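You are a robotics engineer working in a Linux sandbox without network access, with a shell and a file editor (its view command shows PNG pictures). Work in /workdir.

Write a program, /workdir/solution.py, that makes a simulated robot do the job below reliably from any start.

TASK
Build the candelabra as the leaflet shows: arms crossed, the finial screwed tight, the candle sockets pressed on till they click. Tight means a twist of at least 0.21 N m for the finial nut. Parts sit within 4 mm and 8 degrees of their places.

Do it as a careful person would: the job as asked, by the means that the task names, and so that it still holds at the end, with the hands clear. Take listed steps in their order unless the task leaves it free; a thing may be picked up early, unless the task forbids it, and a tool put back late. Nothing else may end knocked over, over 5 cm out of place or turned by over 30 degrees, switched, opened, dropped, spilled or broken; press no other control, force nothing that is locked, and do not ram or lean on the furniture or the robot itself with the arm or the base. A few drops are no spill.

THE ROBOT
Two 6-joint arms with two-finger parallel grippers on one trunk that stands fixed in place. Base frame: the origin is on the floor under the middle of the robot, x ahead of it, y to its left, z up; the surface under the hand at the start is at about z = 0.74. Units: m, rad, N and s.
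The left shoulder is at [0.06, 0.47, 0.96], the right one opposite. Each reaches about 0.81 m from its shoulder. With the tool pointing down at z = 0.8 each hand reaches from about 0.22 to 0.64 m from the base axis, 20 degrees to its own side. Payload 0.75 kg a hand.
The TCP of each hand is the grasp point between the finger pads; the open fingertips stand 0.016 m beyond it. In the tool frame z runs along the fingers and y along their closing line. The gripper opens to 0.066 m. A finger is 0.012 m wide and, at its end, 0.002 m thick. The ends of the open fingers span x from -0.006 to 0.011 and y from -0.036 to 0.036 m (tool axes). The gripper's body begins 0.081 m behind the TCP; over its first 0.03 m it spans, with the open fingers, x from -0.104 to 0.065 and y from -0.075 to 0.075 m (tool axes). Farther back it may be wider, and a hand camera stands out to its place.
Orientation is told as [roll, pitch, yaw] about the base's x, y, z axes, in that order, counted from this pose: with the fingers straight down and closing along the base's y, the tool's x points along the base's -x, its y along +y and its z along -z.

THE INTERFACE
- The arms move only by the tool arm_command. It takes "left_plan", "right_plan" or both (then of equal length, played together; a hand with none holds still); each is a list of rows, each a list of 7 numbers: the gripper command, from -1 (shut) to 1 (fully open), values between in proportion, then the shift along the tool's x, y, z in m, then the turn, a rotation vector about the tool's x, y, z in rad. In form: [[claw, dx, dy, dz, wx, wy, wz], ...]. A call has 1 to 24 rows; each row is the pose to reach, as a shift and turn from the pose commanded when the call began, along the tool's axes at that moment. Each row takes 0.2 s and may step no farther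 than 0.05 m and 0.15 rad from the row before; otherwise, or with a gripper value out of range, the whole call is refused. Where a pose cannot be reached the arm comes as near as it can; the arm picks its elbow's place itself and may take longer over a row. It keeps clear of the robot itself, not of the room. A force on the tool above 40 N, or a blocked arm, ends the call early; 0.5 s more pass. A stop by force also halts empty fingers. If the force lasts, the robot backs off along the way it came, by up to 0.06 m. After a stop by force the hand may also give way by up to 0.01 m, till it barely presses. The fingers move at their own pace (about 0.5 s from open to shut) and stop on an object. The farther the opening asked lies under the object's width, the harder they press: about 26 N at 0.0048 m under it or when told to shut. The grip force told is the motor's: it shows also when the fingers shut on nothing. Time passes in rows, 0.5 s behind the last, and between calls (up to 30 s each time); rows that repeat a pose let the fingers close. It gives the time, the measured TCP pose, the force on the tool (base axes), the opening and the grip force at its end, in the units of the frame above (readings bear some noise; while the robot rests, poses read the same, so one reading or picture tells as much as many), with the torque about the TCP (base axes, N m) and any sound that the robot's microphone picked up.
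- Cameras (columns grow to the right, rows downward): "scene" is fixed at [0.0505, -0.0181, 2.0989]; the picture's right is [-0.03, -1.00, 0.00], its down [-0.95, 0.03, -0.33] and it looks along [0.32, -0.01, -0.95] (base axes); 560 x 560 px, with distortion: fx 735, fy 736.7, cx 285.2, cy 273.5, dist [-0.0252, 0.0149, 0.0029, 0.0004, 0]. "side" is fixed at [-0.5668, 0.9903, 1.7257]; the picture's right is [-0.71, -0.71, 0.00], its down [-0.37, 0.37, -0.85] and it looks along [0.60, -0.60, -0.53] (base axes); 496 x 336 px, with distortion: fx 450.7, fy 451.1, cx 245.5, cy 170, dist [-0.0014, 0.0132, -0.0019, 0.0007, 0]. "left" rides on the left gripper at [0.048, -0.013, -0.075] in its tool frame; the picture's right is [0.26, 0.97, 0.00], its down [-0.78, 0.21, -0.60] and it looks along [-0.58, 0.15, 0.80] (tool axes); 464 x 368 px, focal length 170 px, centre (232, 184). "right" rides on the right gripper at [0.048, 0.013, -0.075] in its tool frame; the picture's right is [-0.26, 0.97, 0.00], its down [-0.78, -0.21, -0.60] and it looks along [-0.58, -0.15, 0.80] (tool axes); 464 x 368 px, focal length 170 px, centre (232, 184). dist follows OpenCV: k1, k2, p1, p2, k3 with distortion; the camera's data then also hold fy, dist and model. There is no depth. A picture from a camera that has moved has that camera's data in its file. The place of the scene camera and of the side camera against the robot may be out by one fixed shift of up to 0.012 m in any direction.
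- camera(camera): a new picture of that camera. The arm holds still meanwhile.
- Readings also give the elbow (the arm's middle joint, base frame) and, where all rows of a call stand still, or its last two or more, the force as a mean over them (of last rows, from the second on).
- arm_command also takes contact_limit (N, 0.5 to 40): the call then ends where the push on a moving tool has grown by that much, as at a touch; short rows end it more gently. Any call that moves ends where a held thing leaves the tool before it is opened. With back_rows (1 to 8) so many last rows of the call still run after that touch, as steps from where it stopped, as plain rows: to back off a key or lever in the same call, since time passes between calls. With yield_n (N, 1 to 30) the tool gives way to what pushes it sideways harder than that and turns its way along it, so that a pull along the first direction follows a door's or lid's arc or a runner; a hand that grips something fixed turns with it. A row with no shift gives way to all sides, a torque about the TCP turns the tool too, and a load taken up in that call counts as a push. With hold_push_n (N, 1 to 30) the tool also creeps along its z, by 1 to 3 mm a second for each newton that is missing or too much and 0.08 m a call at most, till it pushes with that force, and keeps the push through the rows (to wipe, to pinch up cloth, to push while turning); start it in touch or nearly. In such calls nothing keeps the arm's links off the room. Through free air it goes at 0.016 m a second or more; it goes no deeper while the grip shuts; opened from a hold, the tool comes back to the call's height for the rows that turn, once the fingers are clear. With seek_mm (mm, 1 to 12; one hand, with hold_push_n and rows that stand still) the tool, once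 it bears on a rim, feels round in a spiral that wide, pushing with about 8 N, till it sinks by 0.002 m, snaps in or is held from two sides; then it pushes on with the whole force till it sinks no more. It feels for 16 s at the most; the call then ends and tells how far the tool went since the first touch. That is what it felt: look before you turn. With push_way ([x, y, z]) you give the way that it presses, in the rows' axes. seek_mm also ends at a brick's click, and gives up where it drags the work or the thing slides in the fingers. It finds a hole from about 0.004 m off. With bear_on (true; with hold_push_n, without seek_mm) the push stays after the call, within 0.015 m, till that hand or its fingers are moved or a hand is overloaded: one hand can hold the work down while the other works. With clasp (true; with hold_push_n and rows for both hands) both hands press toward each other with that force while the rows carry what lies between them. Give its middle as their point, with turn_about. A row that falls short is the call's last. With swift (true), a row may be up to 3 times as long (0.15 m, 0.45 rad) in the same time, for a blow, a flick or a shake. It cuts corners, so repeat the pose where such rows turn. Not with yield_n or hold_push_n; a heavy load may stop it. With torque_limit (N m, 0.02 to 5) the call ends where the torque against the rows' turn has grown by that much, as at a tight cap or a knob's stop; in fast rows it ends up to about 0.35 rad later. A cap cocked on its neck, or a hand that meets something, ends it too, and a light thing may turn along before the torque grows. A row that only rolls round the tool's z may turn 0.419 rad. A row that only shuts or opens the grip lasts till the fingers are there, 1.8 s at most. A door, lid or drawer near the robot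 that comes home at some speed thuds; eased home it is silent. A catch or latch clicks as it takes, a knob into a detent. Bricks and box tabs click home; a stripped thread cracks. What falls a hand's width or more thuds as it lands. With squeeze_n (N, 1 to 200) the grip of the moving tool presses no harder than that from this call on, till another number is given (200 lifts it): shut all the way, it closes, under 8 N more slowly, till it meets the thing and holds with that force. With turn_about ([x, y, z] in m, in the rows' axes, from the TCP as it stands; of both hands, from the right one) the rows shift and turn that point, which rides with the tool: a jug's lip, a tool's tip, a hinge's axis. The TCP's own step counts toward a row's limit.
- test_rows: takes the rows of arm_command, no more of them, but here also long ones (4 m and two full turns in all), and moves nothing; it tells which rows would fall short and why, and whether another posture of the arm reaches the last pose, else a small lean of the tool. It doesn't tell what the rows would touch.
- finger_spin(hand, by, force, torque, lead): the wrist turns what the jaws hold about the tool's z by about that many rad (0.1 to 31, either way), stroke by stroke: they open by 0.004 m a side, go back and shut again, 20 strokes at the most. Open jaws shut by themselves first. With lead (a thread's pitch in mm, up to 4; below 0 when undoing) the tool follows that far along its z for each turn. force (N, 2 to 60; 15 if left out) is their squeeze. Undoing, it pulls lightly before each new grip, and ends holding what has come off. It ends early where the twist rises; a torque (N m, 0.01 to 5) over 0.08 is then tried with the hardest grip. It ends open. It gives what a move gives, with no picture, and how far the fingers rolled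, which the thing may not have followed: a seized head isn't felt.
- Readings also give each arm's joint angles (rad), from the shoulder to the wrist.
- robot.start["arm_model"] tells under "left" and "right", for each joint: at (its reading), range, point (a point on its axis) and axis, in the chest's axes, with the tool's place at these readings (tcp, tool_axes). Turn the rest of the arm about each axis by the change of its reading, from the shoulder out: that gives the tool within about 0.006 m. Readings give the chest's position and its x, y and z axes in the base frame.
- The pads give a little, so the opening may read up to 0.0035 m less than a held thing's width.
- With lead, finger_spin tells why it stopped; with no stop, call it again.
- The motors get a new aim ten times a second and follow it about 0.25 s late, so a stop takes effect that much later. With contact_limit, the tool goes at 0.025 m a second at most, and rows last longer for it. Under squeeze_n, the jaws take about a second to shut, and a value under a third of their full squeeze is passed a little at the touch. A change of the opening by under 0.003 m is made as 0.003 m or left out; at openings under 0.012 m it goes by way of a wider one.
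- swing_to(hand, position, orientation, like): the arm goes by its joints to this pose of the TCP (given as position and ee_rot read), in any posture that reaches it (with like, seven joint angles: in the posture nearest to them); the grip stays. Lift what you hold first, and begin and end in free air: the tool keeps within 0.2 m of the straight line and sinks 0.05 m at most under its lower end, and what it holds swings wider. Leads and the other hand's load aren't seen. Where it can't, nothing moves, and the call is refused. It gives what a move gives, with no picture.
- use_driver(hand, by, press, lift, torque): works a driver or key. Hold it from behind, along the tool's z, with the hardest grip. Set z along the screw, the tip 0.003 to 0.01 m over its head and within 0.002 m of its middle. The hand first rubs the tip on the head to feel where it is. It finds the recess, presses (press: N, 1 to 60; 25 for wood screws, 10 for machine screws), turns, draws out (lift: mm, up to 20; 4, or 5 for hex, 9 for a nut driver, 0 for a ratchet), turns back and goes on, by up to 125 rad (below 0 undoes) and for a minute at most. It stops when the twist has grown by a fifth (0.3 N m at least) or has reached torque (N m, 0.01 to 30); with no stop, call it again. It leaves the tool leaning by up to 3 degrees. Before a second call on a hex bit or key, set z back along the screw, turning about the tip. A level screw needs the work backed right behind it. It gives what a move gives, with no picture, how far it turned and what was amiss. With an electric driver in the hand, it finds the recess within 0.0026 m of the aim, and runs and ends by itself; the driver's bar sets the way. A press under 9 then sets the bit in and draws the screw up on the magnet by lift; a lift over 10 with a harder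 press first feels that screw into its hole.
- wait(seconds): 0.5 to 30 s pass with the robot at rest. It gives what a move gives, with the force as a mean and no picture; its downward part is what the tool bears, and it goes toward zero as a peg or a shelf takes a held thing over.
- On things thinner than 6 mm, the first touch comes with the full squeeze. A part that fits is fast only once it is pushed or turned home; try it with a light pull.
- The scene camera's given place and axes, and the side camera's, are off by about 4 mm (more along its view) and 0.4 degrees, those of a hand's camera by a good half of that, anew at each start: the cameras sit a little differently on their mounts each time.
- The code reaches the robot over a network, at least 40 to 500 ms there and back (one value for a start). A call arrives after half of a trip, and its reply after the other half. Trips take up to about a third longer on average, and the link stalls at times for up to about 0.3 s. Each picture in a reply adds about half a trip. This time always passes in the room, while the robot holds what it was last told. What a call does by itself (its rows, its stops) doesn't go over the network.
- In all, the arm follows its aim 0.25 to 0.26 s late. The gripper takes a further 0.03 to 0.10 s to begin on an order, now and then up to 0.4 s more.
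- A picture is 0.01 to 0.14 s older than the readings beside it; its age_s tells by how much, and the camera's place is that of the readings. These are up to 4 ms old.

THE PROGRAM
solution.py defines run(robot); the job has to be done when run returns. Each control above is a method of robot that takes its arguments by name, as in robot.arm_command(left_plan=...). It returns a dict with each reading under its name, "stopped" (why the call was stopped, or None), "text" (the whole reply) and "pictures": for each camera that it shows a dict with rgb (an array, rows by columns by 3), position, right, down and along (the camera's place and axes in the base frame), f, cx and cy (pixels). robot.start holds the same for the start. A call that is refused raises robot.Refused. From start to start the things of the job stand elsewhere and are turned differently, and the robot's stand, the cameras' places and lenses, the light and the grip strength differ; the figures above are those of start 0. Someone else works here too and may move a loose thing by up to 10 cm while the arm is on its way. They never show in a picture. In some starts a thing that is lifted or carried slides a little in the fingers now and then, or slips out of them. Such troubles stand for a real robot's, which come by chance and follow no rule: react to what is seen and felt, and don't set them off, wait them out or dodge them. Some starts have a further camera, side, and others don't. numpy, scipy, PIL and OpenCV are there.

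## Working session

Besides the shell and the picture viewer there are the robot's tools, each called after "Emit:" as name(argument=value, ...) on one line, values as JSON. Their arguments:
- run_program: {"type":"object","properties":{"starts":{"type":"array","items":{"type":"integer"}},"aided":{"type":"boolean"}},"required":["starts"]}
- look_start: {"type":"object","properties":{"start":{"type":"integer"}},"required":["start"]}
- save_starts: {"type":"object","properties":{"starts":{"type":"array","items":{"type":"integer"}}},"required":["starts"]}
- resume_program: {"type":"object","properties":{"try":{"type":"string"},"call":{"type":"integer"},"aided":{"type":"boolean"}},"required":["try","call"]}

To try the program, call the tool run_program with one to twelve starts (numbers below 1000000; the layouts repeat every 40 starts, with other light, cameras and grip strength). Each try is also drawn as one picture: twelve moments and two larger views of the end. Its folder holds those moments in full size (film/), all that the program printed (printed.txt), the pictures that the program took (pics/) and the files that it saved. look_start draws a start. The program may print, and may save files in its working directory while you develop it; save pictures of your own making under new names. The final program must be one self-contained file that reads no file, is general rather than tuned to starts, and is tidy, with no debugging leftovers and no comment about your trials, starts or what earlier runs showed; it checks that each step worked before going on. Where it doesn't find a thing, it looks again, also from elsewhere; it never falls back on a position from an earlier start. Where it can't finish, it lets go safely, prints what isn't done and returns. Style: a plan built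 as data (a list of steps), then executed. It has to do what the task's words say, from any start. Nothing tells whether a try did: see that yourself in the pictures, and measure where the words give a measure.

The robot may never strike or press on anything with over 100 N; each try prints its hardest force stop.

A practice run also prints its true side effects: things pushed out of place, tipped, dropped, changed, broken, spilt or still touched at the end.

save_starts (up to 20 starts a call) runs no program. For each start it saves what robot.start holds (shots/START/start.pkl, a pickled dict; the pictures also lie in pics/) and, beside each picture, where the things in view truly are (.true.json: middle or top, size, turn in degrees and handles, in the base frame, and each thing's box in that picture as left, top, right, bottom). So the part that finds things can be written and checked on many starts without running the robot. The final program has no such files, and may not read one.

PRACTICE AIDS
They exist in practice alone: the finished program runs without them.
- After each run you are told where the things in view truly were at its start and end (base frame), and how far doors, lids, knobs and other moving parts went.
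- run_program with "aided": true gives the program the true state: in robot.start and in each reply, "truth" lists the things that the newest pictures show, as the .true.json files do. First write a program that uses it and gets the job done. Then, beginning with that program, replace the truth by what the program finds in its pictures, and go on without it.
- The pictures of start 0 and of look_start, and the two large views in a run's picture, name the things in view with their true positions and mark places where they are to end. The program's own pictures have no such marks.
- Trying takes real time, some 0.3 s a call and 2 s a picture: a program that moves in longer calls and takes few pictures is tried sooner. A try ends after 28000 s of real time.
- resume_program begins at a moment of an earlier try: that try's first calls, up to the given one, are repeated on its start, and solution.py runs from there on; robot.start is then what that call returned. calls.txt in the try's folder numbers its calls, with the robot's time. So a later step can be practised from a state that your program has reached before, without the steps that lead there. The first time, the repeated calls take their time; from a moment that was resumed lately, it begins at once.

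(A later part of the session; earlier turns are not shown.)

```bash
cd /workdir && cat src/d_bench.py
```

```text
# ---------------------------------------------------------------- the table and the ways over it

KIT = ['rack', 'arm', 'arm', 'purple bead', 'purple bead', 'pink bead', 'finial', 'spacer'] + ['ring', 'socket'] * 4
AREA = (0.12, -0.72), (0.84, 0.62)
HEADINGS = np.radians(np.arange(-180, 180, 10))
LOOK = 0.05  # how far above its goal the hand stops for a picture

# Poses for the left hand (x, y, z, heading, direction and amount of a tilt); the right hand mirrors them.
SURVEY = [(0.36, 0.27, 1.0, -0.6, 0, 0), (0.40, 0.34, 0.97, -2.3, 0, 0), (0.44, 0.2, 0.97, -2.2, -0.6, 0.35),
          (0.34, 0.30, 0.97, -1.6, 1.2, 0.4), (0.36, 0.02, 0.97, -1.1, 0, 0), (0.27, 0.2, 0.97, -0.5, 2.6, 0.3),
          (0.54, 0.22, 0.97, -0.4, 0, 0), (0.33, 0.12, 0.97, 0.2, 2.4, 0.35), (0.42, 0.15, 0.97, 1.0, 0, 0),
          (0.36, 0.22, 0.97, 0.9, -2.1, 0.4)]

# A planned move: `arm` takes `part`, seen as having the axes `axes`, so that it is `held`, and brings it to `goal`.
Move = collections.namedtuple('Move', 'cost part arm axes held goal', defaults=[None] * 4)

# A part's place on the candelabra: it has to find its way in at the height `mouth` over `base`, and ends at `rest`.
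Place = collections.namedtuple('Place', 'base rest mouth')


def missing(kinds, parts):
    """The entries of `kinds` for which there is no part."""
    return list((collections.Counter(kinds) - collections.Counter(part.kind for part in parts)).elements())


def likenesses(part):
    """The poses in which the part looks as it does now."""
    if not part.upright:
        turns = (0, np.pi)
    else:
        turns = np.arange(0, 6.2, part.shape['period']) if 'period' in part.shape else HEADINGS
    return [part.moved(part.p, part.R @ rz(angle)) for angle in turns]


def holds(part):
    """The ways to take hold of a part, as (cost, the part in the tool's frame)."""
    _, height, reach = part.shape['grip']
    leans = part.shape.get('leans', (0, 0.15, 0.3, 0.45, 0.6, 0.7, 0.78, 0.85))
    if not part.upright:
        leans = np.outer((0.73, 0.6, 0.9, 0.4, 1.25, np.pi / 2, 1.9, 2.2, 2.4), (1, -1)).ravel()
    for lean in leans:
        for twist in (-0.5, -0.25, 0, 0.25, 0.5) if part.kind == 'arm' and part.upright else (0,):
            R = attitude(twist, lean)
            p = height * UP - reach * R[:, 2]
            if part.upright:
                p[2] = max(p[2], 0.002 + 0.002 * (lean > 0.65) - (finger_points(0, 1, [0.016]) @ R[2]).min())
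            else:
                p[0] -= 0.001 * np.sign(R[0, 2])
            yield 0.3 * (part.kind == 'arm' and abs(twist) < 0.4), part.moved(-R.T @ p, R.T)


def tool_pose(part, held):
    """The tool pose that has the held part where `part` is."""
    R = part.R @ held.R.T
    return part.p - R @ held.p, R


def opening_for(part):
    return min(part.shape['grip'][0] + 0.016, 0.064)


def strain(q):
    """How near the joints are to their ends."""
    return (np.maximum(1 - np.minimum(q - LOWEST, HIGHEST - q) / 0.35, 0) ** 2).sum() + 0.15 * q[3] ** 2


def gaps(points, columns):
    """How far each point is from the nearest of these cylinders, taken as solid down to the table."""
    low, high = points.min(axis=0) - 0.07, points.max(axis=0) + 0.07
    x, y, radius, _, top = columns.T
    near = (x + radius > low[0]) & (x - radius < high[0]) & (y + radius > low[1]) & (y - radius < high[1])
    x, y, radius, _, top = columns[near & (top > low[2])].T[:, :, None]
    return outside(np.hypot(points[:, 0] - x, points[:, 1] - y) - radius, points[:, 2] - top).min(axis=0, initial=0.07)


def outside(beside, above):
    return np.where(np.minimum(beside, above) > 0, np.hypot(beside, above), np.maximum(beside, above))


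class Bench:
    """What is known of the table: the loose parts, the candelabra so far and whatever else is in the way."""

    def __init__(self, robot):
        self.robot, self.overhead = robot, Overhead(robot)
        self.arms = [Arm(robot, 'left'), Arm(robot, 'right')]
        self.loose, self.built = [], []
        self.clutter = [(np.zeros((1, 1)), TABLE + 0.19)]  # (map of the distance to it, its height)
        self.ground = self.mat = None
        self.reserved = np.zeros((0, 5))  # cylinders where nothing may be put down
        self.due = None  # (kind, yaw, Place) of the part that is being put in its place

    @property
    def foot(self):
        return self.built[0]

    def placed(self, kind):
        return [part for part in self.built if part.kind == kind]

    def lying(self, kind):
        return [part for part in self.loose if part.kind == kind]

    def others(self, *parts):
        return [part for part in self.loose + self.built if part not in parts]

    def columns(self, *parts):
        return cylinders(*self.others(*parts))

    def look_round(self):
        """Pictures of the table from both hands."""
        views = []
        for arm in self.arms:
            for x, y, z, heading, way, tilt in SURVEY:
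                R = turn(tilt * level(way * arm.side - np.pi / 2)) @ attitude(heading * arm.side)
                poses = (arm.inverse(np.array([x, y * arm.side, z + rise]), R) for rise in (0, 0.04, 0.08, 0.12))
                q = next((q for q in poses if not self.built or self.clearance(arm, q, WIDEST, self.columns()) > 0.02), None)
                if q is not None:
                    arm.opening = WIDEST
                    self.travel(arm, q, margin=0.02 * bool(self.built))
                    views.append(arm.look())
        return views

    def survey(self):
        """Find the parts from above, then calibrate the arms and their cameras on them."""
        self.park()
        for eye in (*self.arms, self.overhead):
            eye.error = 0 * eye.error
        scene = self.overhead.look()
        parts = detect([scene], ['foot'] + KIT)
        views = self.look_round()
        for view in views:
            align(view, parts)
        for reach in (6, 3):
            sights = sightings(scene, parts, 2.5) + [s for view in views for s in sightings(view, parts, reach)]
            misses = calibrate([*self.arms, self.overhead], [scene, *views], sights)
        for arm in self.arms:
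            arm.read(arm.reply)
            if sum(view.eye is arm and miss < 1 for (view, *_), miss in zip(sights, misses)) < 12:
                raise Failed(f'the {arm.name} camera saw too little to be calibrated')
        self.park()
        scene = self.overhead.look()
        found = detect([scene], ['foot'] + KIT)
        found += detect(views, missing(['foot'] + KIT, found), found)
        if 'foot' in missing(['foot'], found):
            raise Failed('the foot is not to be seen')
        self.built = [part for part in found if part.kind == 'foot']
        self.loose = [part for part in found if part.kind != 'foot']
        self.built.append(Part('rod', self.foot.p))
        self.find_candles(scene)
        self.mat = Map(views, *AREA).layer(0.005)[..., MAT] > 0.5
        self.map_clutter(scene)
        self.search(scene)

    def scan(self):
        """Look at the whole table afresh: keep the parts that are where they were, and search for the others.
        Tells whether the part that was due has turned out to sit in its place."""
        self.park()
        scene = self.overhead.look()
        if not self.find_foot([scene]) and not self.find_foot(self.look_round()):
            raise Failed('the foot is not to be seen')
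        scene.hide(self.built)
        self.loose = [part for part in self.loose if not self.gone(part, scene)]
        if not self.lying('rack'):
            self.loose += detect([scene], ['rack'], self.others())
        self.find_candles(scene)
        self.map_clutter(scene)
        seated = self.due and self.due[0] in self.missing() and self.find_due(*self.due)
        self.due = None
        self.search(scene)
        return seated

    def gone(self, part, scene):
        """Whether the scene camera sees the part's place without the part."""
        twin, others = part.moved(part.p), self.others(part)
        if len(edges([part], scene, others)[0]) < 0.4 * len(part.outline(scene)[0]):
            return False
        return fit([twin], [scene], sliding(twin, 0.002), others) < 0.45 or apart(twin.p, part.p) > 0.006

    def find_foot(self, views):
        if fit([part.moved(part.p) for part in self.built], views, sliding(self.foot, 0.003)) > 0.45:
            return True
        for foot in detect(views, ['foot']):
            shift = foot.p - self.foot.p
            for part in self.built:
                part.p = part.p + shift
            return True
        return False

    def find_candles(self, scene):
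        for rack, x in itertools.product(self.lying('rack'), CANDLE_HOLES):
            candle = Part('candle', rack.at(x, 0.006))
            if 'candle' in self.missing() and all(apart(candle.p, other.p) > 0.02 for other in self.lying('candle')) \
                    and fit([candle.moved(candle.p)], [scene], sliding(candle, 0.0015), self.built) > 0.55:
                self.loose.append(candle)

    def find_due(self, kind, yaw, place):
        """Whether a part that left the hand over its place sits there. One that sticks higher up counts as loose."""
        parts = [Part(kind, place.base.at(0, z), rz(yaw)) for z in np.arange(place.rest, place.mouth + 0.003, 0.003)]
        views = self.look_at(parts[0].middle, cylinders(parts[-1])[:, 4].max() - 0.015)
        support, part = max(((fit([part], views, sliding(part, 0.002) + [np.r_[0.0015 * UP, 0, 0, 0]], self.others()), part)
                             for part in parts), key=lambda entry: entry[0])
        seated = part.p[2] < place.base.p[2] + place.rest + 0.004
        if support > 0.55:
            (self.built if seated else self.loose).append(part)
        return support > 0.55 and seated

    def missing(self):
        return missing(KIT[1:] + ['candle'] * 4, self.others())

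    def search(self, scene):
        """Find the parts that are not accounted for, however they lie: a hand goes and looks at each likely place."""
        for look in (lambda: [scene], self.look_round):
            if not self.missing():
                return
            chart = Map(look(), *WITHIN_REACH)
            guesses = [entry for kind in set(self.missing()) for lying in {False, 'fallen' in KINDS[kind]}
                       for entry in candidates(chart, kind, self.others(), 3, lying)]
            for score, guess in sorted(guesses, key=lambda entry: -entry[0])[:8]:
                if score > 0.1 and guess.kind in self.missing() and \
                        all(apart(guess.middle, other.middle) > 0.02 for other in self.others()):
                    views = self.look_at(guess.middle, cylinders(guess)[:, 4].max())
                    support, part = identify(views, guess, self.others())
                    if support > 0.55:
                        self.loose.append(part)
                        self.map_clutter(scene)

    def look_at(self, point, top):
        """Pictures of a point from three sides, taken with the fingers well above the height `top`."""
        views, columns = [], self.columns()
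        for side in np.split(HEADINGS, 3):
            for rise in (0.045, 0.09, 0.14):
                poses = [(np.r_[(point - (0.025 + lean * 0.1) * level(heading))[:2], top + rise], attitude(heading, lean))
                         for heading in side[3:-3] for lean in (0, 0.3, 0.6)]
                arm, index = self.best_hand(poses, WIDEST, columns, 0)
                if index is not None:
                    arm.opening = WIDEST
                    self.travel(arm, arm.joints(*poses[index]))
                    views.append(arm.look())
                    break
        return views

    def map_clutter(self, scene):
        """What is neither mat nor a part counts as low along its edge and as tall farther in."""
        chart = Map([scene], *AREA)
        above = chart.layer(0.005)
        mat = np.where(above[..., MAT] + above[..., SOLID] > 0.9, above[..., MAT] > 0.5, self.mat)
        for part in self.others():
            mat |= chart.covered(part, 0.012 + 0.4 * (cylinders(part)[:, 4].max() - TABLE) * (part in self.loose))
        self.mat = mat = cv2.morphologyEx(np.uint8(mat), cv2.MORPH_OPEN, np.ones((7, 7))) > 0
        rows, columns = np.flatnonzero(mat.sum(axis=1) > 100), np.flatnonzero(mat.sum(axis=0) > 40)
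        table = np.zeros(mat.shape, bool)
        table[rows[0]:, :columns[-1]] = True

        def distance(free):
            return cv2.distanceTransform(np.uint8(free), cv2.DIST_L2, 5) * Map.CELL

        depth = distance(table & ~mat)
        self.clutter = [(distance(depth < 0.005) - 0.005, TABLE + 0.04), (distance(depth < 0.022), TABLE + 0.2)]
        self.ground = np.minimum(distance(table), self.clutter[0][0])

    @staticmethod
    def lookup(field, points):
        cells = np.rint((points[..., :2] - AREA[0]) / Map.CELL).astype(int)
        cells = np.clip(cells, 0, np.subtract(field.shape, 1))
        return field[cells[..., 0], cells[..., 1]]

    def clearance(self, arm, q, opening, columns, held=None):
        """The least gap between the arm, with what it holds, and everything else."""
        elbow, p, R = arm.chain(q + arm.error[:6])
        hand = hand_points(round(opening, 3))
        points = p + hand @ R.T
        gap = (points[hand[:, 2] < -0.04, 2] - TABLE).min()
        if held is not None:
            points = np.vstack([points, p + (held.p + surface(held.kind) @ held.R.T) @ R.T])
        forearm = np.linspace(p - HAND * R[:, 2], elbow, 8)
        for cloud, radius in ((points, 0), (forearm, 0.04)):
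            beam = outside(cloud[:, 0] - 0.185, cloud[:, 2] - 0.835)
            fields = [outside(self.lookup(field, cloud), cloud[:, 2] - top) for field, top in self.clutter]
            gap = min(gap, np.min([beam, gaps(cloud, columns), *fields]) - radius)
        plinth = outside(abs(points - arm.shoulder)[:, :2].max(axis=1) - 0.108, points[:, 2] - arm.shoulder[2])
        return min(gap, plinth.min())

    def travel(self, arm, goal, margin=0.02):
        """Take the arm to these joint angles, over whatever is in the way. The other arm goes to rest first."""
        if goal is None:
            raise Failed(f'the {arm.name} arm does not reach the place')
        if goal is not arm.rest:
            self.park(arm)
        columns, routes = self.columns(), []
        opening = max(arm.opening, arm.width)
        ends = [(q, arm.pose(q)[0]) for q in (arm.q, goal)]
        for height in np.arange(min(p[2] for _, p in ends), 1.26, 0.03):
            a, b = (q - SHOULDER_JOINT * min(max(height - p[2], 0) / apart(p, arm.shoulder), 0.9) for q, p in ends)
            gap = min(self.clearance(arm, q, opening, columns, arm.held)
                      for q in np.linspace(a, b, 2 * arm.rows_between(a, b) + 4))
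            routes.append((gap, a, b))
            if gap >= margin:
                break
        gap, a, b = max(routes, key=lambda route: route[0])
        if gap < min(margin, 0.004):
            raise Failed(f'there is no free way for the {arm.name} arm')
        corners = [q for q, before in zip((a, b, goal), (arm.q, a, b)) if abs(q - before).max() > 0.001] or [goal]
        last = [arm.q, *corners][-2]
        arm.follow(corners[:-1] + [goal + (last - goal) * 0.3 / arm.rows_between(last, goal), goal])
        if abs(arm.q - arm.aim - arm.lag.mean(axis=0)).max() > 0.03:
            arm.reset(arm.aim)

    def park(self, *busy):
        for arm in self.arms:
            if arm not in busy and arm.aim is not arm.rest:
                self.travel(arm, arm.rest)
                arm.reset(arm.rest)

    def best_pose(self, arm, poses, opening, columns, rise, spent=0.0, limit=np.inf):
        """Of these tool poses, the one with the most room and the least strain and lean, as (cost, index)."""
        rated, best = [], (limit, None)
        for index, (p, R) in enumerate(poses):
            q = arm.joints(p, R)
            above = None if q is None else arm.joints(p + rise * UP, R)
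            if above is not None:
                balks = sum(abs(q - balk).max() < 0.4 for balk in arm.balks)
                rated.append((spent + max(strain(q), strain(above)) + 1.5 * (1 + R[2, 2]) + balks, index, q))
        for cost, index, q in sorted(rated, key=lambda entry: entry[0]):
            if cost >= best[0]:
                break
            gap = self.clearance(arm, q, opening, columns)
            if gap > 0.003 and cost + 3 * (1 - min(gap / 0.02, 1)) ** 2 < best[0]:
                best = cost + 3 * (1 - min(gap / 0.02, 1)) ** 2, index
        return best

    def best_hand(self, poses, opening, columns, rise):
        """The arm that takes one of these tool poses best, and the index of that pose."""
        (_, index), arm = min(((self.best_pose(arm, poses, opening, columns, rise), arm) for arm in self.arms),
                              key=lambda option: option[0][0])
        return arm, index

    def plan(self, part, goals, rise, columns):
        """The best Move that takes the part to one of the poses `goals` from `rise` above it; with no goals, the best
        way to pick it up. Where there is none, the cost is infinite."""
        opening, best, likes = opening_for(part), Move(np.inf, part), likenesses(part)
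        for arm, (cost, held) in itertools.product(self.arms, holds(part)):
            picks = [tool_pose(like, held) for like in likes]
            cost, pick = self.best_pose(arm, picks, opening, columns, LOOK, cost, best.cost)
            if pick is None or not self.fits_round(part, picks[pick], opening):
                continue
            if not goals:
                best = Move(cost, part, arm, likes[pick].R, held)
                continue
            puts = [tool_pose(goal, held) for goal in goals]
            cost, goal = self.best_pose(arm, puts, opening - 0.006, columns, rise, cost, best.cost)
            if goal is not None:
                best = Move(cost, part, arm, likes[pick].R, held, goals[goal])
        return best

    @staticmethod
    def fits_round(part, pose, opening):
        """Whether the open hand at this pose keeps clear of the part that it is to take."""
        return gaps(pose[0] + hand_points(round(opening, 3)) @ pose[1].T, cylinders(part)).min() > 0.002

    def spots(self, part, axes, near, columns, count):
        """Free places on the mat for the part with one of these axes, the roomiest and best in reach first."""
        grid = np.array(list(itertools.product(np.arange(0.24, 0.66, 0.015), np.arange(-0.5, 0.55, 0.015), [TABLE])))
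        rated = []
        for R in axes:
            model = resting(part.kind, np.zeros(3), R)
            room = np.full(len(grid), 0.035)
            for x, y, radius, _, _ in cylinders(model)[::1 + len(model.shape['body']) // 5]:
                points = grid + [x, y, 0]
                room = np.minimum(room, np.minimum(self.lookup(self.ground, points), gaps(points, columns)) - radius)
            reach = np.hypot(*(grid - near.shoulder).T[:2])
            costs = -60 * room + 20 * np.maximum(abs(reach - 0.42) - 0.08, 0) + np.hypot(*(grid - part.p).T[:2])
            rated += [(cost, resting(part.kind, point, R)) for cost, point in zip(costs[room > 0.012], grid[room > 0.012])]
        chosen = []
        for _, spot in sorted(rated, key=lambda entry: entry[0]):
            if all(apart(spot.p, other.p) > 0.04 or np.any(spot.R != other.R) for other in chosen):
                chosen.append(spot)
                if len(chosen) == count:
                    break
        return chosen


@functools.cache
def surface(kind):
    """Points on the bottom and top edges of a part's body."""
    return np.vstack([solid((radius, 0), (radius, height), sides=6, x=x) for x, radius, height in KINDS[kind]['body']])
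```

```bash
cd /workdir && cat src/e_hands.py src/g_run.py
```

```text
# ---------------------------------------------------------------- taking, carrying and setting down

LYING = [rz(angle) @ ry(-np.pi / 2) for angle in HEADINGS[::3]]


def standing(kind):
    """The axes with which a part of this kind may be stood on the table."""
    return [rz(angle) for angle in HEADINGS[:18:2]] if kind == 'arm' else [np.eye(3)]


def lying_like(part):
    return standing(part.kind) if part.upright else LYING


def confirm(bench, view, part):
    """Find a loose part in a hand's picture near the place where it is thought to be, and lying as it is thought to."""
    others = bench.others(part)
    support = fit([part], [view], sliding(part, 0.005), others)
    if support < 0.75:
        rival, seen = identify([view], part, others)
        if support < 0.45 or rival > support + 0.1 and abs(seen.R[:, 2] - part.R[:, 2]).max() > 0.3:
            bench.loose.remove(part)
            raise Failed(f'the {part.kind} is not where it was')


def gauge(arm, view):
    """Measure how the part lies in the fingers; where it does not show as expected, it may have slid."""
    x, y, z = arm.R.T
    rated = []
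    for scale in (1, 3):
        part = arm.holding()
        pads = part.at(0, part.shape['grip'][1]) - part.p
        freedom = [np.r_[0.003 * scale * x, 0, 0, 0], np.r_[0.0007 * y, 0, 0, 0], np.r_[0.0015 * scale * z, 0, 0, 0],
                   turning(y, 0.03 * scale ** 1.5, pads)] + [turning(UP, 0.02)] * (part.kind == 'arm')
        rated.append((fit([part], [view], freedom) - 0.04 * (scale - 1), part))
        if rated[0][0] > 0.7:
            break
    support, part = max(rated, key=lambda entry: entry[0])
    if support < 0.35:
        raise Failed(f'the {part.kind} does not lie in the fingers as it should')
    arm.hold(part)


def descend(arm, p, R):
    arm.line(p + 0.012 * UP, R)
    arm.settle(p + 0.012 * UP, R, 0.0015)
    arm.line(p, R, 0.006)


def close_on(arm, part):
    arm.grip(0)
    if not -0.005 < arm.width - part.shape['grip'][0] < 0.004:
        raise Failed(f'the fingers did not close on the {part.kind}')


def pick_up(bench, move):
    arm, part = move.arm, move.part
    arm.opening, part.R = opening_for(part), move.axes
    p, R = tool_pose(part, move.held)
    bench.travel(arm, arm.joints(p + LOOK * UP, R))
    confirm(bench, arm.look(), part)
    p, R = tool_pose(part, move.held)
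    descend(arm, p, R)
    arm.settle(p, R, 0.0012)
    if arm.push > TOUCH:
        arm.line(arm.p + 0.0015 * UP)
    close_on(arm, part)
    pads = part.at(0, part.shape['grip'][1])
    arm.hold(part.moved(part.p + arm.R[:, 1] * ((arm.p - pads) @ arm.R[:, 1])))
    bench.loose.remove(part)
    arm.line(arm.p + LOOK * UP, R, 0.015)
    gauge(arm, arm.look())


def let_go(arm, rise):
    """Open the fingers a little and draw them off upward; gives the part as it was left."""
    part, arm.held = arm.holding(), None
    arm.grip(min(arm.width + 0.011, WIDEST))
    arm.line(arm.p + rise * UP, step=0.02)
    return part


def put_down(bench, arm, goal):
    p, R = tool_pose(goal, arm.held)
    bench.travel(arm, arm.joints(p + LOOK * UP, R, 0.1))
    with contextlib.suppress(Failed):
        gauge(arm, arm.look())
    p, R = tool_pose(goal, arm.held)
    descend(arm, p, R)
    left = let_go(arm, LOOK)
    part = goal.moved(np.r_[left.p[:2], goal.p[2]])
    bench.loose.append(part)
    confirm(bench, arm.look(), part)


def put_back(bench, arm):
    """Put the held part down on the nearest free place."""
    part, columns = arm.holding(), bench.columns()
    spots = bench.spots(part, lying_like(part), arm, np.vstack([columns, bench.reserved]), 12)
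    goals = [like for spot in spots for like in likenesses(spot)]
    _, best = bench.best_pose(arm, [tool_pose(goal, arm.held) for goal in goals], arm.width + 0.011, columns, LOOK)
    if best is None:
        raise Failed(f'there is no place to put the {part.kind} down')
    put_down(bench, arm, goals[best])


def best_spot(bench, part, axes, onward, reserved=()):
    """The best Move to a free place, counting what `onward` says it will cost to go on from there."""
    columns = bench.columns(part)
    best = Move(np.inf, part)
    spots = [bench.spots(part, axes, arm, np.vstack([columns, bench.reserved, *reserved]), 8) for arm in bench.arms]
    if apart(part.p, bench.arms[0].shoulder) > apart(part.p, bench.arms[1].shoulder):
        spots.reverse()
    for spot in filter(None, itertools.chain(*itertools.zip_longest(*spots))):
        if best.cost < 1 + 2 * (not part.upright):
            break
        move = bench.plan(part, likenesses(spot), LOOK, columns)
        if move.cost < best.cost:
            best = min(best, move._replace(cost=move.cost + onward(spot)), key=lambda option: option.cost)
    return best


def carry(bench, move):
    if move.arm is None:
        raise Failed(f'there is no way to move the {move.part.kind}')
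    pick_up(bench, move)
    put_down(bench, move.arm, move.goal)


def set_aside(bench, part, reserved=()):
    """The best Move that takes a part to a free place where it can be had later."""
    columns = np.vstack([bench.columns(part, *bench.built), bench.reserved[:1]])
    return best_spot(bench, part, lying_like(part), lambda spot: bench.plan(spot, [], 0, columns).cost, reserved)


def make_room(bench, part):
    """The Move that takes away a neighbour which keeps the hands from this part."""
    near = sorted((other for other in bench.loose if other is not part and other.kind != 'rack'),
                  key=lambda other: np.min([apart(column, part.middle) - column[2] - column[4] / 2
                                            for column in cylinders(other)]))
    for count in (1, 2, 3, 4):
        cost, group = min(((bench.plan(part, [], 0, bench.columns(part, *group)).cost, group)
                           for group in itertools.combinations(near[:4], count)),
                          key=lambda option: option[0], default=(np.inf, ()))
        if cost < bench.plan(part, [], 0, bench.columns(part)).cost - 0.5:
            return min((set_aside(bench, neighbour, cylinders(part) + [0, 0, 0.12, 0, 0]) for neighbour in group),
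                       key=lambda move: move.cost)
    return Move(np.inf, part)


def take(bench, kind, goals, rise):
    """Get a part of this kind into the hand that can bring it to one of the goals, as (arm, goal). On the way a part
    may have to be stood up, brought nearer or freed of a neighbour."""
    for _ in range(8):
        if not bench.lying(kind):
            raise Failed(f'no {kind} is to be seen')
        direct = min((bench.plan(part, goals, rise, bench.columns(part)) for part in bench.lying(kind) if part.upright),
                     key=lambda move: move.cost, default=Move(np.inf, bench.lying(kind)[0]))
        part, columns, detour = direct.part, bench.columns(direct.part), direct
        if direct.cost > (8 if kind == 'candle' else 4):
            detour = best_spot(bench, part, standing(kind), lambda spot: bench.plan(spot, goals, rise, columns).cost)
        if direct.arm and direct.cost <= detour.cost:
            pick_up(bench, direct)
            return direct.arm, direct.goal
        if detour.cost > 8 and not part.upright:
            def rising(spot):
                return bench.plan(spot, likenesses(resting(kind, spot.middle, np.eye(3))), LOOK, columns).cost + 2
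            detour = min(detour, best_spot(bench, part, LYING, rising), key=lambda move: move.cost)
        carry(bench, detour if detour.arm else make_room(bench, part))
    raise Failed(f'the {kind} cannot be brought to its place')


PLAN = [
    ('find the parts', Bench.survey),
    ('bring the foot within reach of both hands', slide_foot),
    ('thread the first purple bead', thread, 'purple bead'),
    ('thread the spacer', thread, 'spacer'),
    ('thread the pink bead', thread, 'pink bead'),
    ('thread the first arm', thread_arm),
    ('thread the second purple bead', thread, 'purple bead'),
    ('thread the second arm across the first', thread_arm),
    ('start the finial on its thread', start_finial),
    ('screw the finial tight', screw_finial),
    *[(f'put on drip ring {n}', crown, 'ring') for n in (1, 2, 3, 4)],
    *[step for n in (1, 2, 3, 4) for step in ((f'put on socket {n}', crown, 'socket'),
                                              (f'press socket {n} until it clicks', press_socket))],
    *[(f'put in candle {n}', crown, 'candle') for n in (1, 2, 3, 4)],
    ('take the hands away', Bench.park),
]


def withdraw(bench, arm):
    """Draw a hand back from whatever it was doing, and put down what it still holds."""
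    arm.read(bench.robot.wait(seconds=0.5))
    if arm.held and arm.width < arm.held.shape['grip'][0] - 0.008:
        arm.held = None
    if not arm.held:
        arm.grip(min(arm.width + 0.011, WIDEST))
    top = max([TABLE + 0.03] + [top for x, y, _, _, top in bench.columns() if apart((x, y), arm.p) < 0.1])
    with contextlib.suppress(Failed):
        arm.line(arm.p + np.clip(top + 0.045 - arm.p[2], 0.01, 0.15) * UP, step=0.015)
    arm.reset(arm.aim)
    if arm.held:
        put_back(bench, arm)


def recover(bench):
    """Clear the hands and look at the table afresh; tells whether the step has turned out to be done."""
    for arm in bench.arms:
        if arm.aim is not arm.rest:
            withdraw(bench, arm)
    return bench.built and bench.scan()


def attempt(bench, text, action, *arguments):
    """Do one step, again if need be; tells whether it was done."""
    for arm in bench.arms:
        arm.balks = []
    for tries in range(6):
        try:
            if not (tries and recover(bench)):
                action(bench, *arguments)
            return True
        except (Failed, bench.robot.Refused) as trouble:
            print(f'Could not {text}: {trouble}.')
            for arm in bench.arms:
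                arm.balks.append(arm.q)
    return False


def run(robot):
    bench, left = Bench(robot), list(PLAN)
    while left and attempt(bench, *left[0]):
        left.pop(0)
    if left:
        with contextlib.suppress(Failed, robot.Refused):
            recover(bench)
    print('Not done: ' + '; '.join(step[0] for step in left) + '.' if left else 'The candelabra is built.')
```

```bash
cd /workdir && cat src/f_job.py
```

```text
# ---------------------------------------------------------------- the steps of the job

STACKED = {'purple bead': 0.028, 'pink bead': 0.028, 'spacer': 0.013, 'arm': 0.014}
ROD_SIDE, PITCH = 0.0078, 0.00088
STROKE = 2.7  # how far the wrist rolls to either side
TIGHT = 0.38  # the wrist's reading for a tight finial; it includes the wrist's own friction

# The height above a pin's flange at which a part comes to rest, that at which it has to find its way in, and how far
# it must sink from there to count as in.
CROWN = {'ring': (0, PIN_TOP - FLANGE, 0.004), 'socket': (0.0055, PIN_TOP - FLANGE, 0.004),
         'candle': (0.0205, 0.004 + CUP, 0.005)}

# Where to tap, one after the other, along and across the hand's heading (in steps of the search).
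TAPS = np.array([(0, 0), (1, 0), (-1, 0), (0, 0.8), (0, -0.8), (2, 0), (-2, 0), (1.1, 0.9), (-1.1, -0.9), (1.1, -0.9),
                 (-1.1, 0.9), (3, 0), (-3, 0), (0, 1.7), (0, -1.7), (2.2, 1), (-2.2, -1), (2.2, -1), (-2.2, 1)])


def lane(start, end):
    """Cylinders over the way that the foot slides."""
    return np.array([(x, y, 0.07, TABLE, TABLE + 0.02) for x, y, _ in np.linspace(start, end, 12)])


def in_the_way(part, columns, margin):
    return any(gaps(np.array([(x, y, TABLE)]), columns)[0] < radius + margin for x, y, radius, _, _ in cylinders(part))


def overreach(bench, place):
    """How far the foot at this place is beyond each hand's reach; the finial's hand has to stand upright over it."""
    finial = next(iter(bench.lying('finial')), bench.foot)
    return [apart(place, arm.shoulder) - reach
            for arm, reach in zip(sorted(bench.arms, key=lambda arm: apart(arm.shoulder, finial.p)), (0.553, 0.59))]


def choose_station(bench):
    """A place for the foot that both hands reach well and that few parts must be cleared from."""
    def cost(place):
        crown = np.array([(*place[:2], 0.13, TABLE, TABLE + 0.2)])
        total = sum(40 * max(beyond + 0.03, 0) + 600 * max(beyond + 0.009, 0) for beyond in overreach(bench, place))
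        total += 600 * max(0.068 - bench.lookup(bench.ground, place), 0) + 30 * max(0.31 - place[0], 0)
        for part in bench.loose:
            weight = {'rack': 50, 'candle': 50, 'arm': 2}.get(part.kind, 1)
            total += weight * (in_the_way(part, lane(bench.foot.p, place), 0.012) or
                               part.kind in ('ring', 'socket', 'candle') and in_the_way(part, crown, 0.005))
        return total + 3 * apart(place, bench.foot.p)

    return min(np.array(list(itertools.product(np.arange(0.29, 0.41, 0.01), np.arange(-0.04, 0.041, 0.01), [TABLE]))),
               key=cost)


def clear_station(bench):
    """Move away whatever lies in the foot's way or could not be picked up beside the finished candelabra."""
    bench.station = place = choose_station(bench)
    crown = np.array([(*place[:2], 0.115, TABLE, TABLE + 0.2)])
    bench.reserved = np.vstack([crown, lane(bench.foot.p, place)])
    for _ in range(12):
        late = np.vstack([crown, cylinders(*bench.lying('rack'), *bench.lying('candle'))])
        early = np.vstack([cylinders(*(part.moved(place) for part in bench.built)), late[1:]])
        blockers = [part for part in bench.loose if part.kind not in ('rack', 'candle') and (
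            in_the_way(part, bench.reserved[1:], 0.01) or apart(part.p, place) < 0.25 and
            bench.plan(part, [], 0, late if part.kind in ('ring', 'socket', 'finial') else early).cost > 2.5)]
        if not blockers:
            return
        carry(bench, set_aside(bench, min(blockers, key=lambda p: bench.plan(p, [], 0, bench.columns(p)).cost)))
    raise Failed('the place for the foot does not get clear')


def rod_pose(foot, held, heading):
    return tool_pose(foot.moved(foot.p, rz(heading)), held)


def stand_off(arm, p, R):
    """The tool place above this one, and as far back as the arm allows, from which the camera has the foot in view."""
    places = [p + 0.125 * UP - back * np.cross(R[:, 1], UP) for back in (0.125, 0.08, 0.04, 0)]
    return next((place for place in places if arm.joints(place, R, 0.03) is not None), places[-1])


def pinch_rod(arm, foot, held, heading):
    """Close the fingers on the rod from this heading; gives the direction and the width that they measure."""
    arm.grip(0.034)
    arm.line(*rod_pose(foot, held, heading), 0.015)
    arm.settle(*rod_pose(foot, held, heading), 0.002)
    close_on(arm, foot)
    return bearing(arm.R[:, 1]), arm.width


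def rod_yaw(*pinches):
    """The yaw of the square rod that these pinches imply."""
    directions, widths = np.transpose(pinches)
    yaws = np.radians(np.arange(90))
    angles = directions - yaws[:, None]
    misfit = ROD_SIDE * (abs(np.cos(angles)) + abs(np.sin(angles))) - widths
    return yaws[np.argmin(misfit.var(axis=1) + 0.3 * misfit.mean(axis=1) ** 2)]


def drag(arm, goal, R):
    """Pull something heavy along: the command runs ahead by as much as the joints gave way on the first half."""
    path = arm.straight(goal, R, 0.008)
    half = max(len(path) // 2, min(len(path), 5))
    arm.follow(path[:half])
    lag = arm.q - arm.aim
    if apart(arm.p, goal) > 0.012:
        arm.send(list(np.linspace(arm.aim, path[-1] - lag, len(path) - half + 5)[1:]))
    arm.send(list(np.linspace(arm.aim, arm.q - arm.lag.mean(axis=0), 3)[1:]))


def slide_foot(bench):
    """Slide the foot by its rod to the station, and turn it on the way so that the arms will point to the corners."""
    clear_station(bench)
    (foot, rod), options = bench.built, []
    for arm, (_, held), heading in itertools.product(bench.arms, holds(foot), HEADINGS):
        def cost(place, twist):
            pose = rod_pose(foot.moved(place), held, heading + twist)
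            return bench.best_pose(arm, [pose], 0.04, bench.columns(*bench.built), 0.12)[0]

        if cost(foot.p, 0) < np.inf:
            for step in (-0.45, 0.45):
                twists = [twist for twist in np.arange(-0.8, 0.81, 0.2)
                          if max(cost(bench.station, twist), cost(bench.station, twist + step)) < 4]
                total = max(cost(foot.p, 0), cost(foot.p, step), cost((foot.p + bench.station) / 2, 0),
                            cost(bench.station, 0), cost(bench.station, step)) - 0.1 * len(twists)
                options.append((total, arm, held, heading, step, twists))
    total, arm, held, heading, step, twists = min(options, key=lambda option: option[0], default=[np.inf] * 6)
    if total == np.inf:
        raise Failed('no hand can slide the foot')
    p, R = rod_pose(foot, held, heading + step)
    arm.opening = 0.05
    bench.travel(arm, arm.joints(stand_off(arm, p, R), R, 0.1))
    locate(bench, arm, arm.look())
    p, R = rod_pose(foot, held, heading + step)
    arm.line(p + (stand_off(arm, p, R) - p) / 3, R)
    yaw = rod_yaw(pinch_rod(arm, foot, held, heading + step), pinch_rod(arm, foot, held, heading))
    most = 5 * apart(foot.p, bench.station)
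    heading += np.clip(min(twists + [0], key=lambda twist: abs(wrap(yaw + twist - np.pi / 4, np.pi / 2))), -most, most)
    drag(arm, *rod_pose(foot.moved(bench.station), held, heading))
    foot.p = rod.p = np.r_[(arm.p + arm.R @ held.p)[:2], TABLE]
    foot.R = rod.R = rz(rod_yaw((bearing(arm.R[:, 1]), arm.width), pinch_rod(arm, foot, held, heading + step)))
    arm.grip(0.04)
    arm.line(stand_off(arm, arm.p, arm.R))
    locate(bench, arm, arm.look())
    if apart(foot.p, bench.station) > 0.025 or max(overreach(bench, foot.p)) > 0:
        raise Failed('the foot did not come to its station')
    bench.reserved = np.array([(*foot.p[:2], 0.115, TABLE, TABLE + 0.2)])


def locate(bench, arm, view, near=()):
    """Correct the candelabra's place by a hand's picture: as a whole, then the parts `near` by themselves."""
    hiding = [arm.holding()] if arm.held else []
    fit(bench.built, [view], shifts(0.007, 0.007), hiding)
    if bench.placed('arm'):
        fit(bench.built, [view], [turning(UP, 0.08)], hiding)
    if fit(bench.built, [view], shifts(0.001, 0.001, 0.0015), hiding) < 0.35:
        raise Failed('the candelabra is not where it was')
    hiding += [part for part in bench.others(*near) if part.kind != 'arm']
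    if near and fit(near, [view], shifts(0.002, 0.002), hiding) < 0.35:
        raise Failed(f'the {near[0].kind} is not to be seen')


def pile(bench, base):
    """The pin at this base, if there is one, and what sits on it."""
    return [part for part in bench.built if apart(part.p, base.p) < 0.02 and base is not bench.foot]


def offer(bench, arm, yaw, place, depth, step):
    """Bring the held part over its place, and tap about there until it sinks in by `depth`."""
    def mouth():
        return place.base.at(0, place.mouth)

    def pose():
        return tool_pose(arm.held.moved(mouth(), rz(yaw)), arm.held)

    bench.due = arm.held.kind, yaw, place
    p, R = pose()
    ahead = np.cross(R[:, 1], UP)
    forward = R[2, 2] < -0.95 and arm.joints(p + 0.04 * UP + 0.02 * ahead, R) is not None
    lookout = p + 0.04 * UP + 0.02 * ahead * forward
    bench.travel(arm, arm.joints(lookout, R, 0.2))
    for taps in (TAPS[:3], TAPS[:7], TAPS):
        view = arm.look()
        gauge(arm, view)
        locate(bench, arm, view, pile(bench, place.base))
        p, R = pose()
        for along, across in taps * step:
            arm.poise(p + along * ahead + across * R[:, 1], R, arm.held.p, 0.009, 0.0004)
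            if arm.sink(arm.held.p, mouth()[2] - depth - 0.003) < mouth()[2] - depth:
                return
            arm.follow([arm.lowered(arm.q, arm.held.p, mouth()[2] + 0.014)])
        arm.line(lookout, R)
    raise Failed(f'the {arm.held.kind} does not go on')


def lower_to(arm, z):
    """Lower the held part along what guides it; gives the height that it came to."""
    arm.line(arm.p + (z - arm.holding().p[2]) * UP, step=0.008)
    return arm.holding().p[2]


def check(bench, arm, part, near=()):
    """Make sure from above that a part of the candelabra sits where it belongs."""
    view = arm.look()
    locate(bench, arm, view, near)
    for bar in bench.placed('arm') if not near else ():
        fit([bar], [view], [turning(UP, 0.06)], bench.others(bar))
    seen = part.moved(part.p)
    if fit([seen], [view], shifts(0.001, 0.001, 0.001), bench.others(part)) < 0.4 or \
            np.linalg.norm(seen.p - part.p) > 0.0035:
        raise Failed(f'the {part.kind} does not sit in its place')


def inspect(bench, arm, yaw=0.0):
    """Count the part that was due as built, if it passes the check."""
    kind, _, place = bench.due
    bench.built.append(Part(kind, place.base.at(0, place.rest), rz(yaw)))
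    try:
        check(bench, arm, bench.built[-1], pile(bench, place.base))
    except Failed:
        bench.built.pop()
        raise
    bench.due = None


def on_rod(bench):
    """The next place on the rod."""
    return Place(bench.foot, COLLAR + sum(STACKED.get(part.kind, 0) for part in bench.built), ROD_TOP)


def stack_top(bench):
    return bench.foot.at(0, on_rod(bench).rest)


def thread(bench, kind):
    """Put a bead or the spacer on the rod, as far down as the hand has room."""
    def release():
        return bench.foot.at(0, max(on_rod(bench).rest, ROD_TOP - 0.08))

    arm, goal = take(bench, kind, likenesses(Part(kind, release() + 0.01 * UP)), ROD_TOP + TABLE + 0.03 - release()[2])
    offer(bench, arm, goal.yaw, on_rod(bench), 0.005, 0.003)
    lower_to(arm, release()[2] + 0.001)
    let_go(arm, ROD_TOP + TABLE + 0.025 - arm.p[2])
    inspect(bench, arm)


def thread_arm(bench):
    """Put an arm on the square of the rod; the second goes across the first."""
    first = bench.placed('arm')
    yaws = first[0].yaw + np.array([-0.5, 0.5]) * np.pi if first else bench.foot.yaw + np.arange(4) * np.pi / 2
    seat = stack_top(bench) + 0.01 * UP
    arm, goal = take(bench, 'arm', [Part('arm', seat, rz(yaw)) for yaw in yaws], ROD_TOP + TABLE + 0.04 - seat[2])
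    offer(bench, arm, goal.yaw, on_rod(bench), 0.005, 0.002)
    through = bench.foot.p[2] + SQUARE_TOP - 0.007
    arm.sink(arm.held.p, through - 0.002)
    start = arm.aim

    def swing_to(angle):
        twist = arm.inverse(arm.p, rz(angle) @ arm.R) - arm.inverse(arm.p, arm.R)
        arm.send(list(np.linspace(arm.aim, start + twist, 6)[1:]))

    for swing in (0.07, 0, -0.07, -0.14, 0, 0.14, 0.22, 0.3, 0, -0.22, -0.3, -0.4, -0.5, -0.6, -0.7, -0.8, 0, 0.4, 0.5,
                  0.6, 0.7, 0.8):
        if arm.holding().p[2] < through:
            break
        swing_to(swing)
        if abs(arm.twist) > 0.19:
            swing_to(swing + 0.11 * np.sign(arm.twist))
            break
    else:
        raise Failed('the arm does not go on the square')
    lower_to(arm, stack_top(bench)[2])
    inspect(bench, arm, let_go(arm, ROD_TOP + TABLE + 0.04 - arm.p[2]).yaw)


def roll(arm, angle, pace, **options):
    arm.send(list(np.linspace(arm.aim, arm.aim + ROLL_JOINT * angle, int(abs(angle) / pace) + 2)[1:]), **options)


def bear(arm, angle):
    """Lean on what is held, or ease off, by turning the shoulder's command."""
    arm.send(list(np.linspace(arm.aim, arm.aim + SHOULDER_JOINT * angle, int(abs(angle) / 0.008) + 2)[1:]))


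def start_finial(bench):
    """Set the finial on the rod's tip and give it a first turn; a light pull tells whether the thread has caught."""
    arm, goal = take(bench, 'finial', likenesses(Part('finial', bench.foot.at(0, ROD_TOP))), 0.03)
    yaw = goal.yaw + arm.inverse(*tool_pose(goal, arm.held))[5] + 2.3
    for _ in range(4):
        offer(bench, arm, yaw, on_rod(bench), 0.0015, 0.0015)
        roll(arm, STROKE - arm.aim[5], 0.24)
        height = arm.p[2]
        bear(arm, -0.05)
        if arm.p[2] < height + 0.003:
            bear(arm, 0.025)
            arm.held = bench.due = None
            bench.built.append(Part('finial', bench.foot.at(0, ROD_TOP - 0.005)))
            return arm.grip(0.046)
        arm.line(arm.p + 0.03 * UP)
    raise Failed('the finial does not catch the thread')


def grip_finial(bench, arm, angle):
    """Take the finial on the rod, with the wrist's axis on the rod's and at this angle, and lean on it."""
    finial, = bench.placed('finial')
    arm.grip(0.046)
    roll(arm, angle - arm.aim[5], 0.39)
    locate(bench, arm, arm.look())
    p, R = finial.at(0, 0.03), attitude(bearing(arm.R[:, 1]) - np.pi / 2)
    arm.poise(p, R, np.zeros(3), 0.004, 0.0005)
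    arm.sink(np.zeros(3), p[2])
    close_on(arm, finial)
    bear(arm, 0.02)


def screw_finial(bench):
    """Run the finial down, stroke by stroke, and tighten it by the flats. Leaning on it keeps the foot still."""
    finial, = bench.placed('finial')
    arm = min(bench.arms, key=lambda arm: (arm.aim is arm.rest, apart(arm.shoulder, finial.p)))
    if arm.aim is arm.rest:
        arm.opening = 0.046
        bench.travel(arm, arm.joints(finial.at(0, 0.065), attitude(bearing(finial.p - arm.shoulder)), 0.1))
    for _ in range(12):
        grip_finial(bench, arm, -STROKE)
        roll(arm, 2 * STROKE, 0.24, torque_limit=0.12)
        finial.p[2] = max(finial.p[2] - PITCH * (arm.q[5] + STROKE) / (2 * np.pi), stack_top(bench)[2])
        seated = arm.reply['stopped']
        arm.send([arm.q - arm.lag.mean(axis=0)])
        if seated and finial.p[2] < stack_top(bench)[2] + 2 * PITCH:
            break
    else:
        raise Failed('the finial does not run down')
    arm.grip(0.046)
    arm.line(arm.p + 0.035 * UP)
    arm.reset(arm.aim)
    grip_finial(bench, arm, -1.0)
    widths = [arm.width]
    for _ in range(2):
        bear(arm, -0.02)
        grip_finial(bench, arm, -1.0 + len(widths) * np.pi / 12)
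        widths.append(arm.width)
    if np.argmin(widths) < 2:
        bear(arm, -0.02)
        grip_finial(bench, arm, -1.0 + np.argmin(widths) * np.pi / 12)
    twists = [0]
    while np.mean(twists[-2:]) < TIGHT:
        if len(twists) > 25:
            raise Failed('the finial does not get tight')
        roll(arm, 0.04, 0.02)
        twists.append(arm.twist)
    print(f'The finial is tightened to {np.mean(twists[-2:]):.2f} N m.')
    arm.send([arm.q - arm.lag.mean(axis=0)])
    arm.grip(0.046)
    arm.line(arm.p + LOOK * UP)
    finial.p = stack_top(bench)
    check(bench, arm, finial)
    bench.built += [Part('pin', part.at(x, FLANGE)) for part in bench.placed('arm') for x in (-PIN, PIN)]


def crown(bench, kind):
    """Put a ring, socket or candle on the next pin that lacks one, beginning far from the candles' rack."""
    rest, mouth, depth = CROWN[kind]
    pin = max((pin for pin in bench.placed('pin') if all(part.kind != kind for part in pile(bench, pin))),
              key=lambda pin: apart(pin.p, bench.arms[1].shoulder))
    arm, goal = take(bench, kind, likenesses(Part(kind, pin.at(0, rest + 0.004))), mouth - rest + 0.035)
    offer(bench, arm, goal.yaw, Place(pin, rest, mouth), depth, 0.0015)
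    if lower_to(arm, pin.p[2] + rest) > pin.p[2] + rest + 0.006:
        raise Failed(f'the {kind} sticks on the way down')
    let_go(arm, LOOK)
    inspect(bench, arm)


def press_socket(bench):
    """Press the last socket straight down, with both fingertips on its rim, until it clicks."""
    socket, opening = bench.placed('socket')[-1], 0.022
    ways = [(np.array([0.007 if lean else 0.002, 0, 0.016]), attitude(heading, lean))
            for lean in (0, 0.1, 0.2, 0.3, 0.4) for heading in HEADINGS]
    poses = [(socket.at(0, CUP) - R @ tip, R) for tip, R in ways]
    arm, index = bench.best_hand(poses, opening, bench.columns(socket), 0.035)
    if index is None:
        raise Failed('no hand can press the socket')
    (tip, R), arm.opening = ways[index], opening
    bench.travel(arm, arm.joints(poses[index][0] + 0.035 * UP, R))
    check(bench, arm, socket, pile(bench, socket))
    arm.poise(socket.at(0, CUP) - R @ tip, R, tip, 0.009, 0.0006)
    arm.sink(tip, socket.p[2] + CUP)
    start, lead = arm.aim, arm.compliance(tip)
    for force in np.arange(4, 37, 3):
        arm.send([start + force * lead] * 2)
        clicked = arm.heard('snap', 'click')
        if clicked or arm.push > 26:
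            break
    arm.send([start])
    arm.line(arm.p + LOOK * UP, R, 0.012)
    if not clicked:
        raise Failed('the socket does not click')
    socket.p[2] -= 0.0015
```

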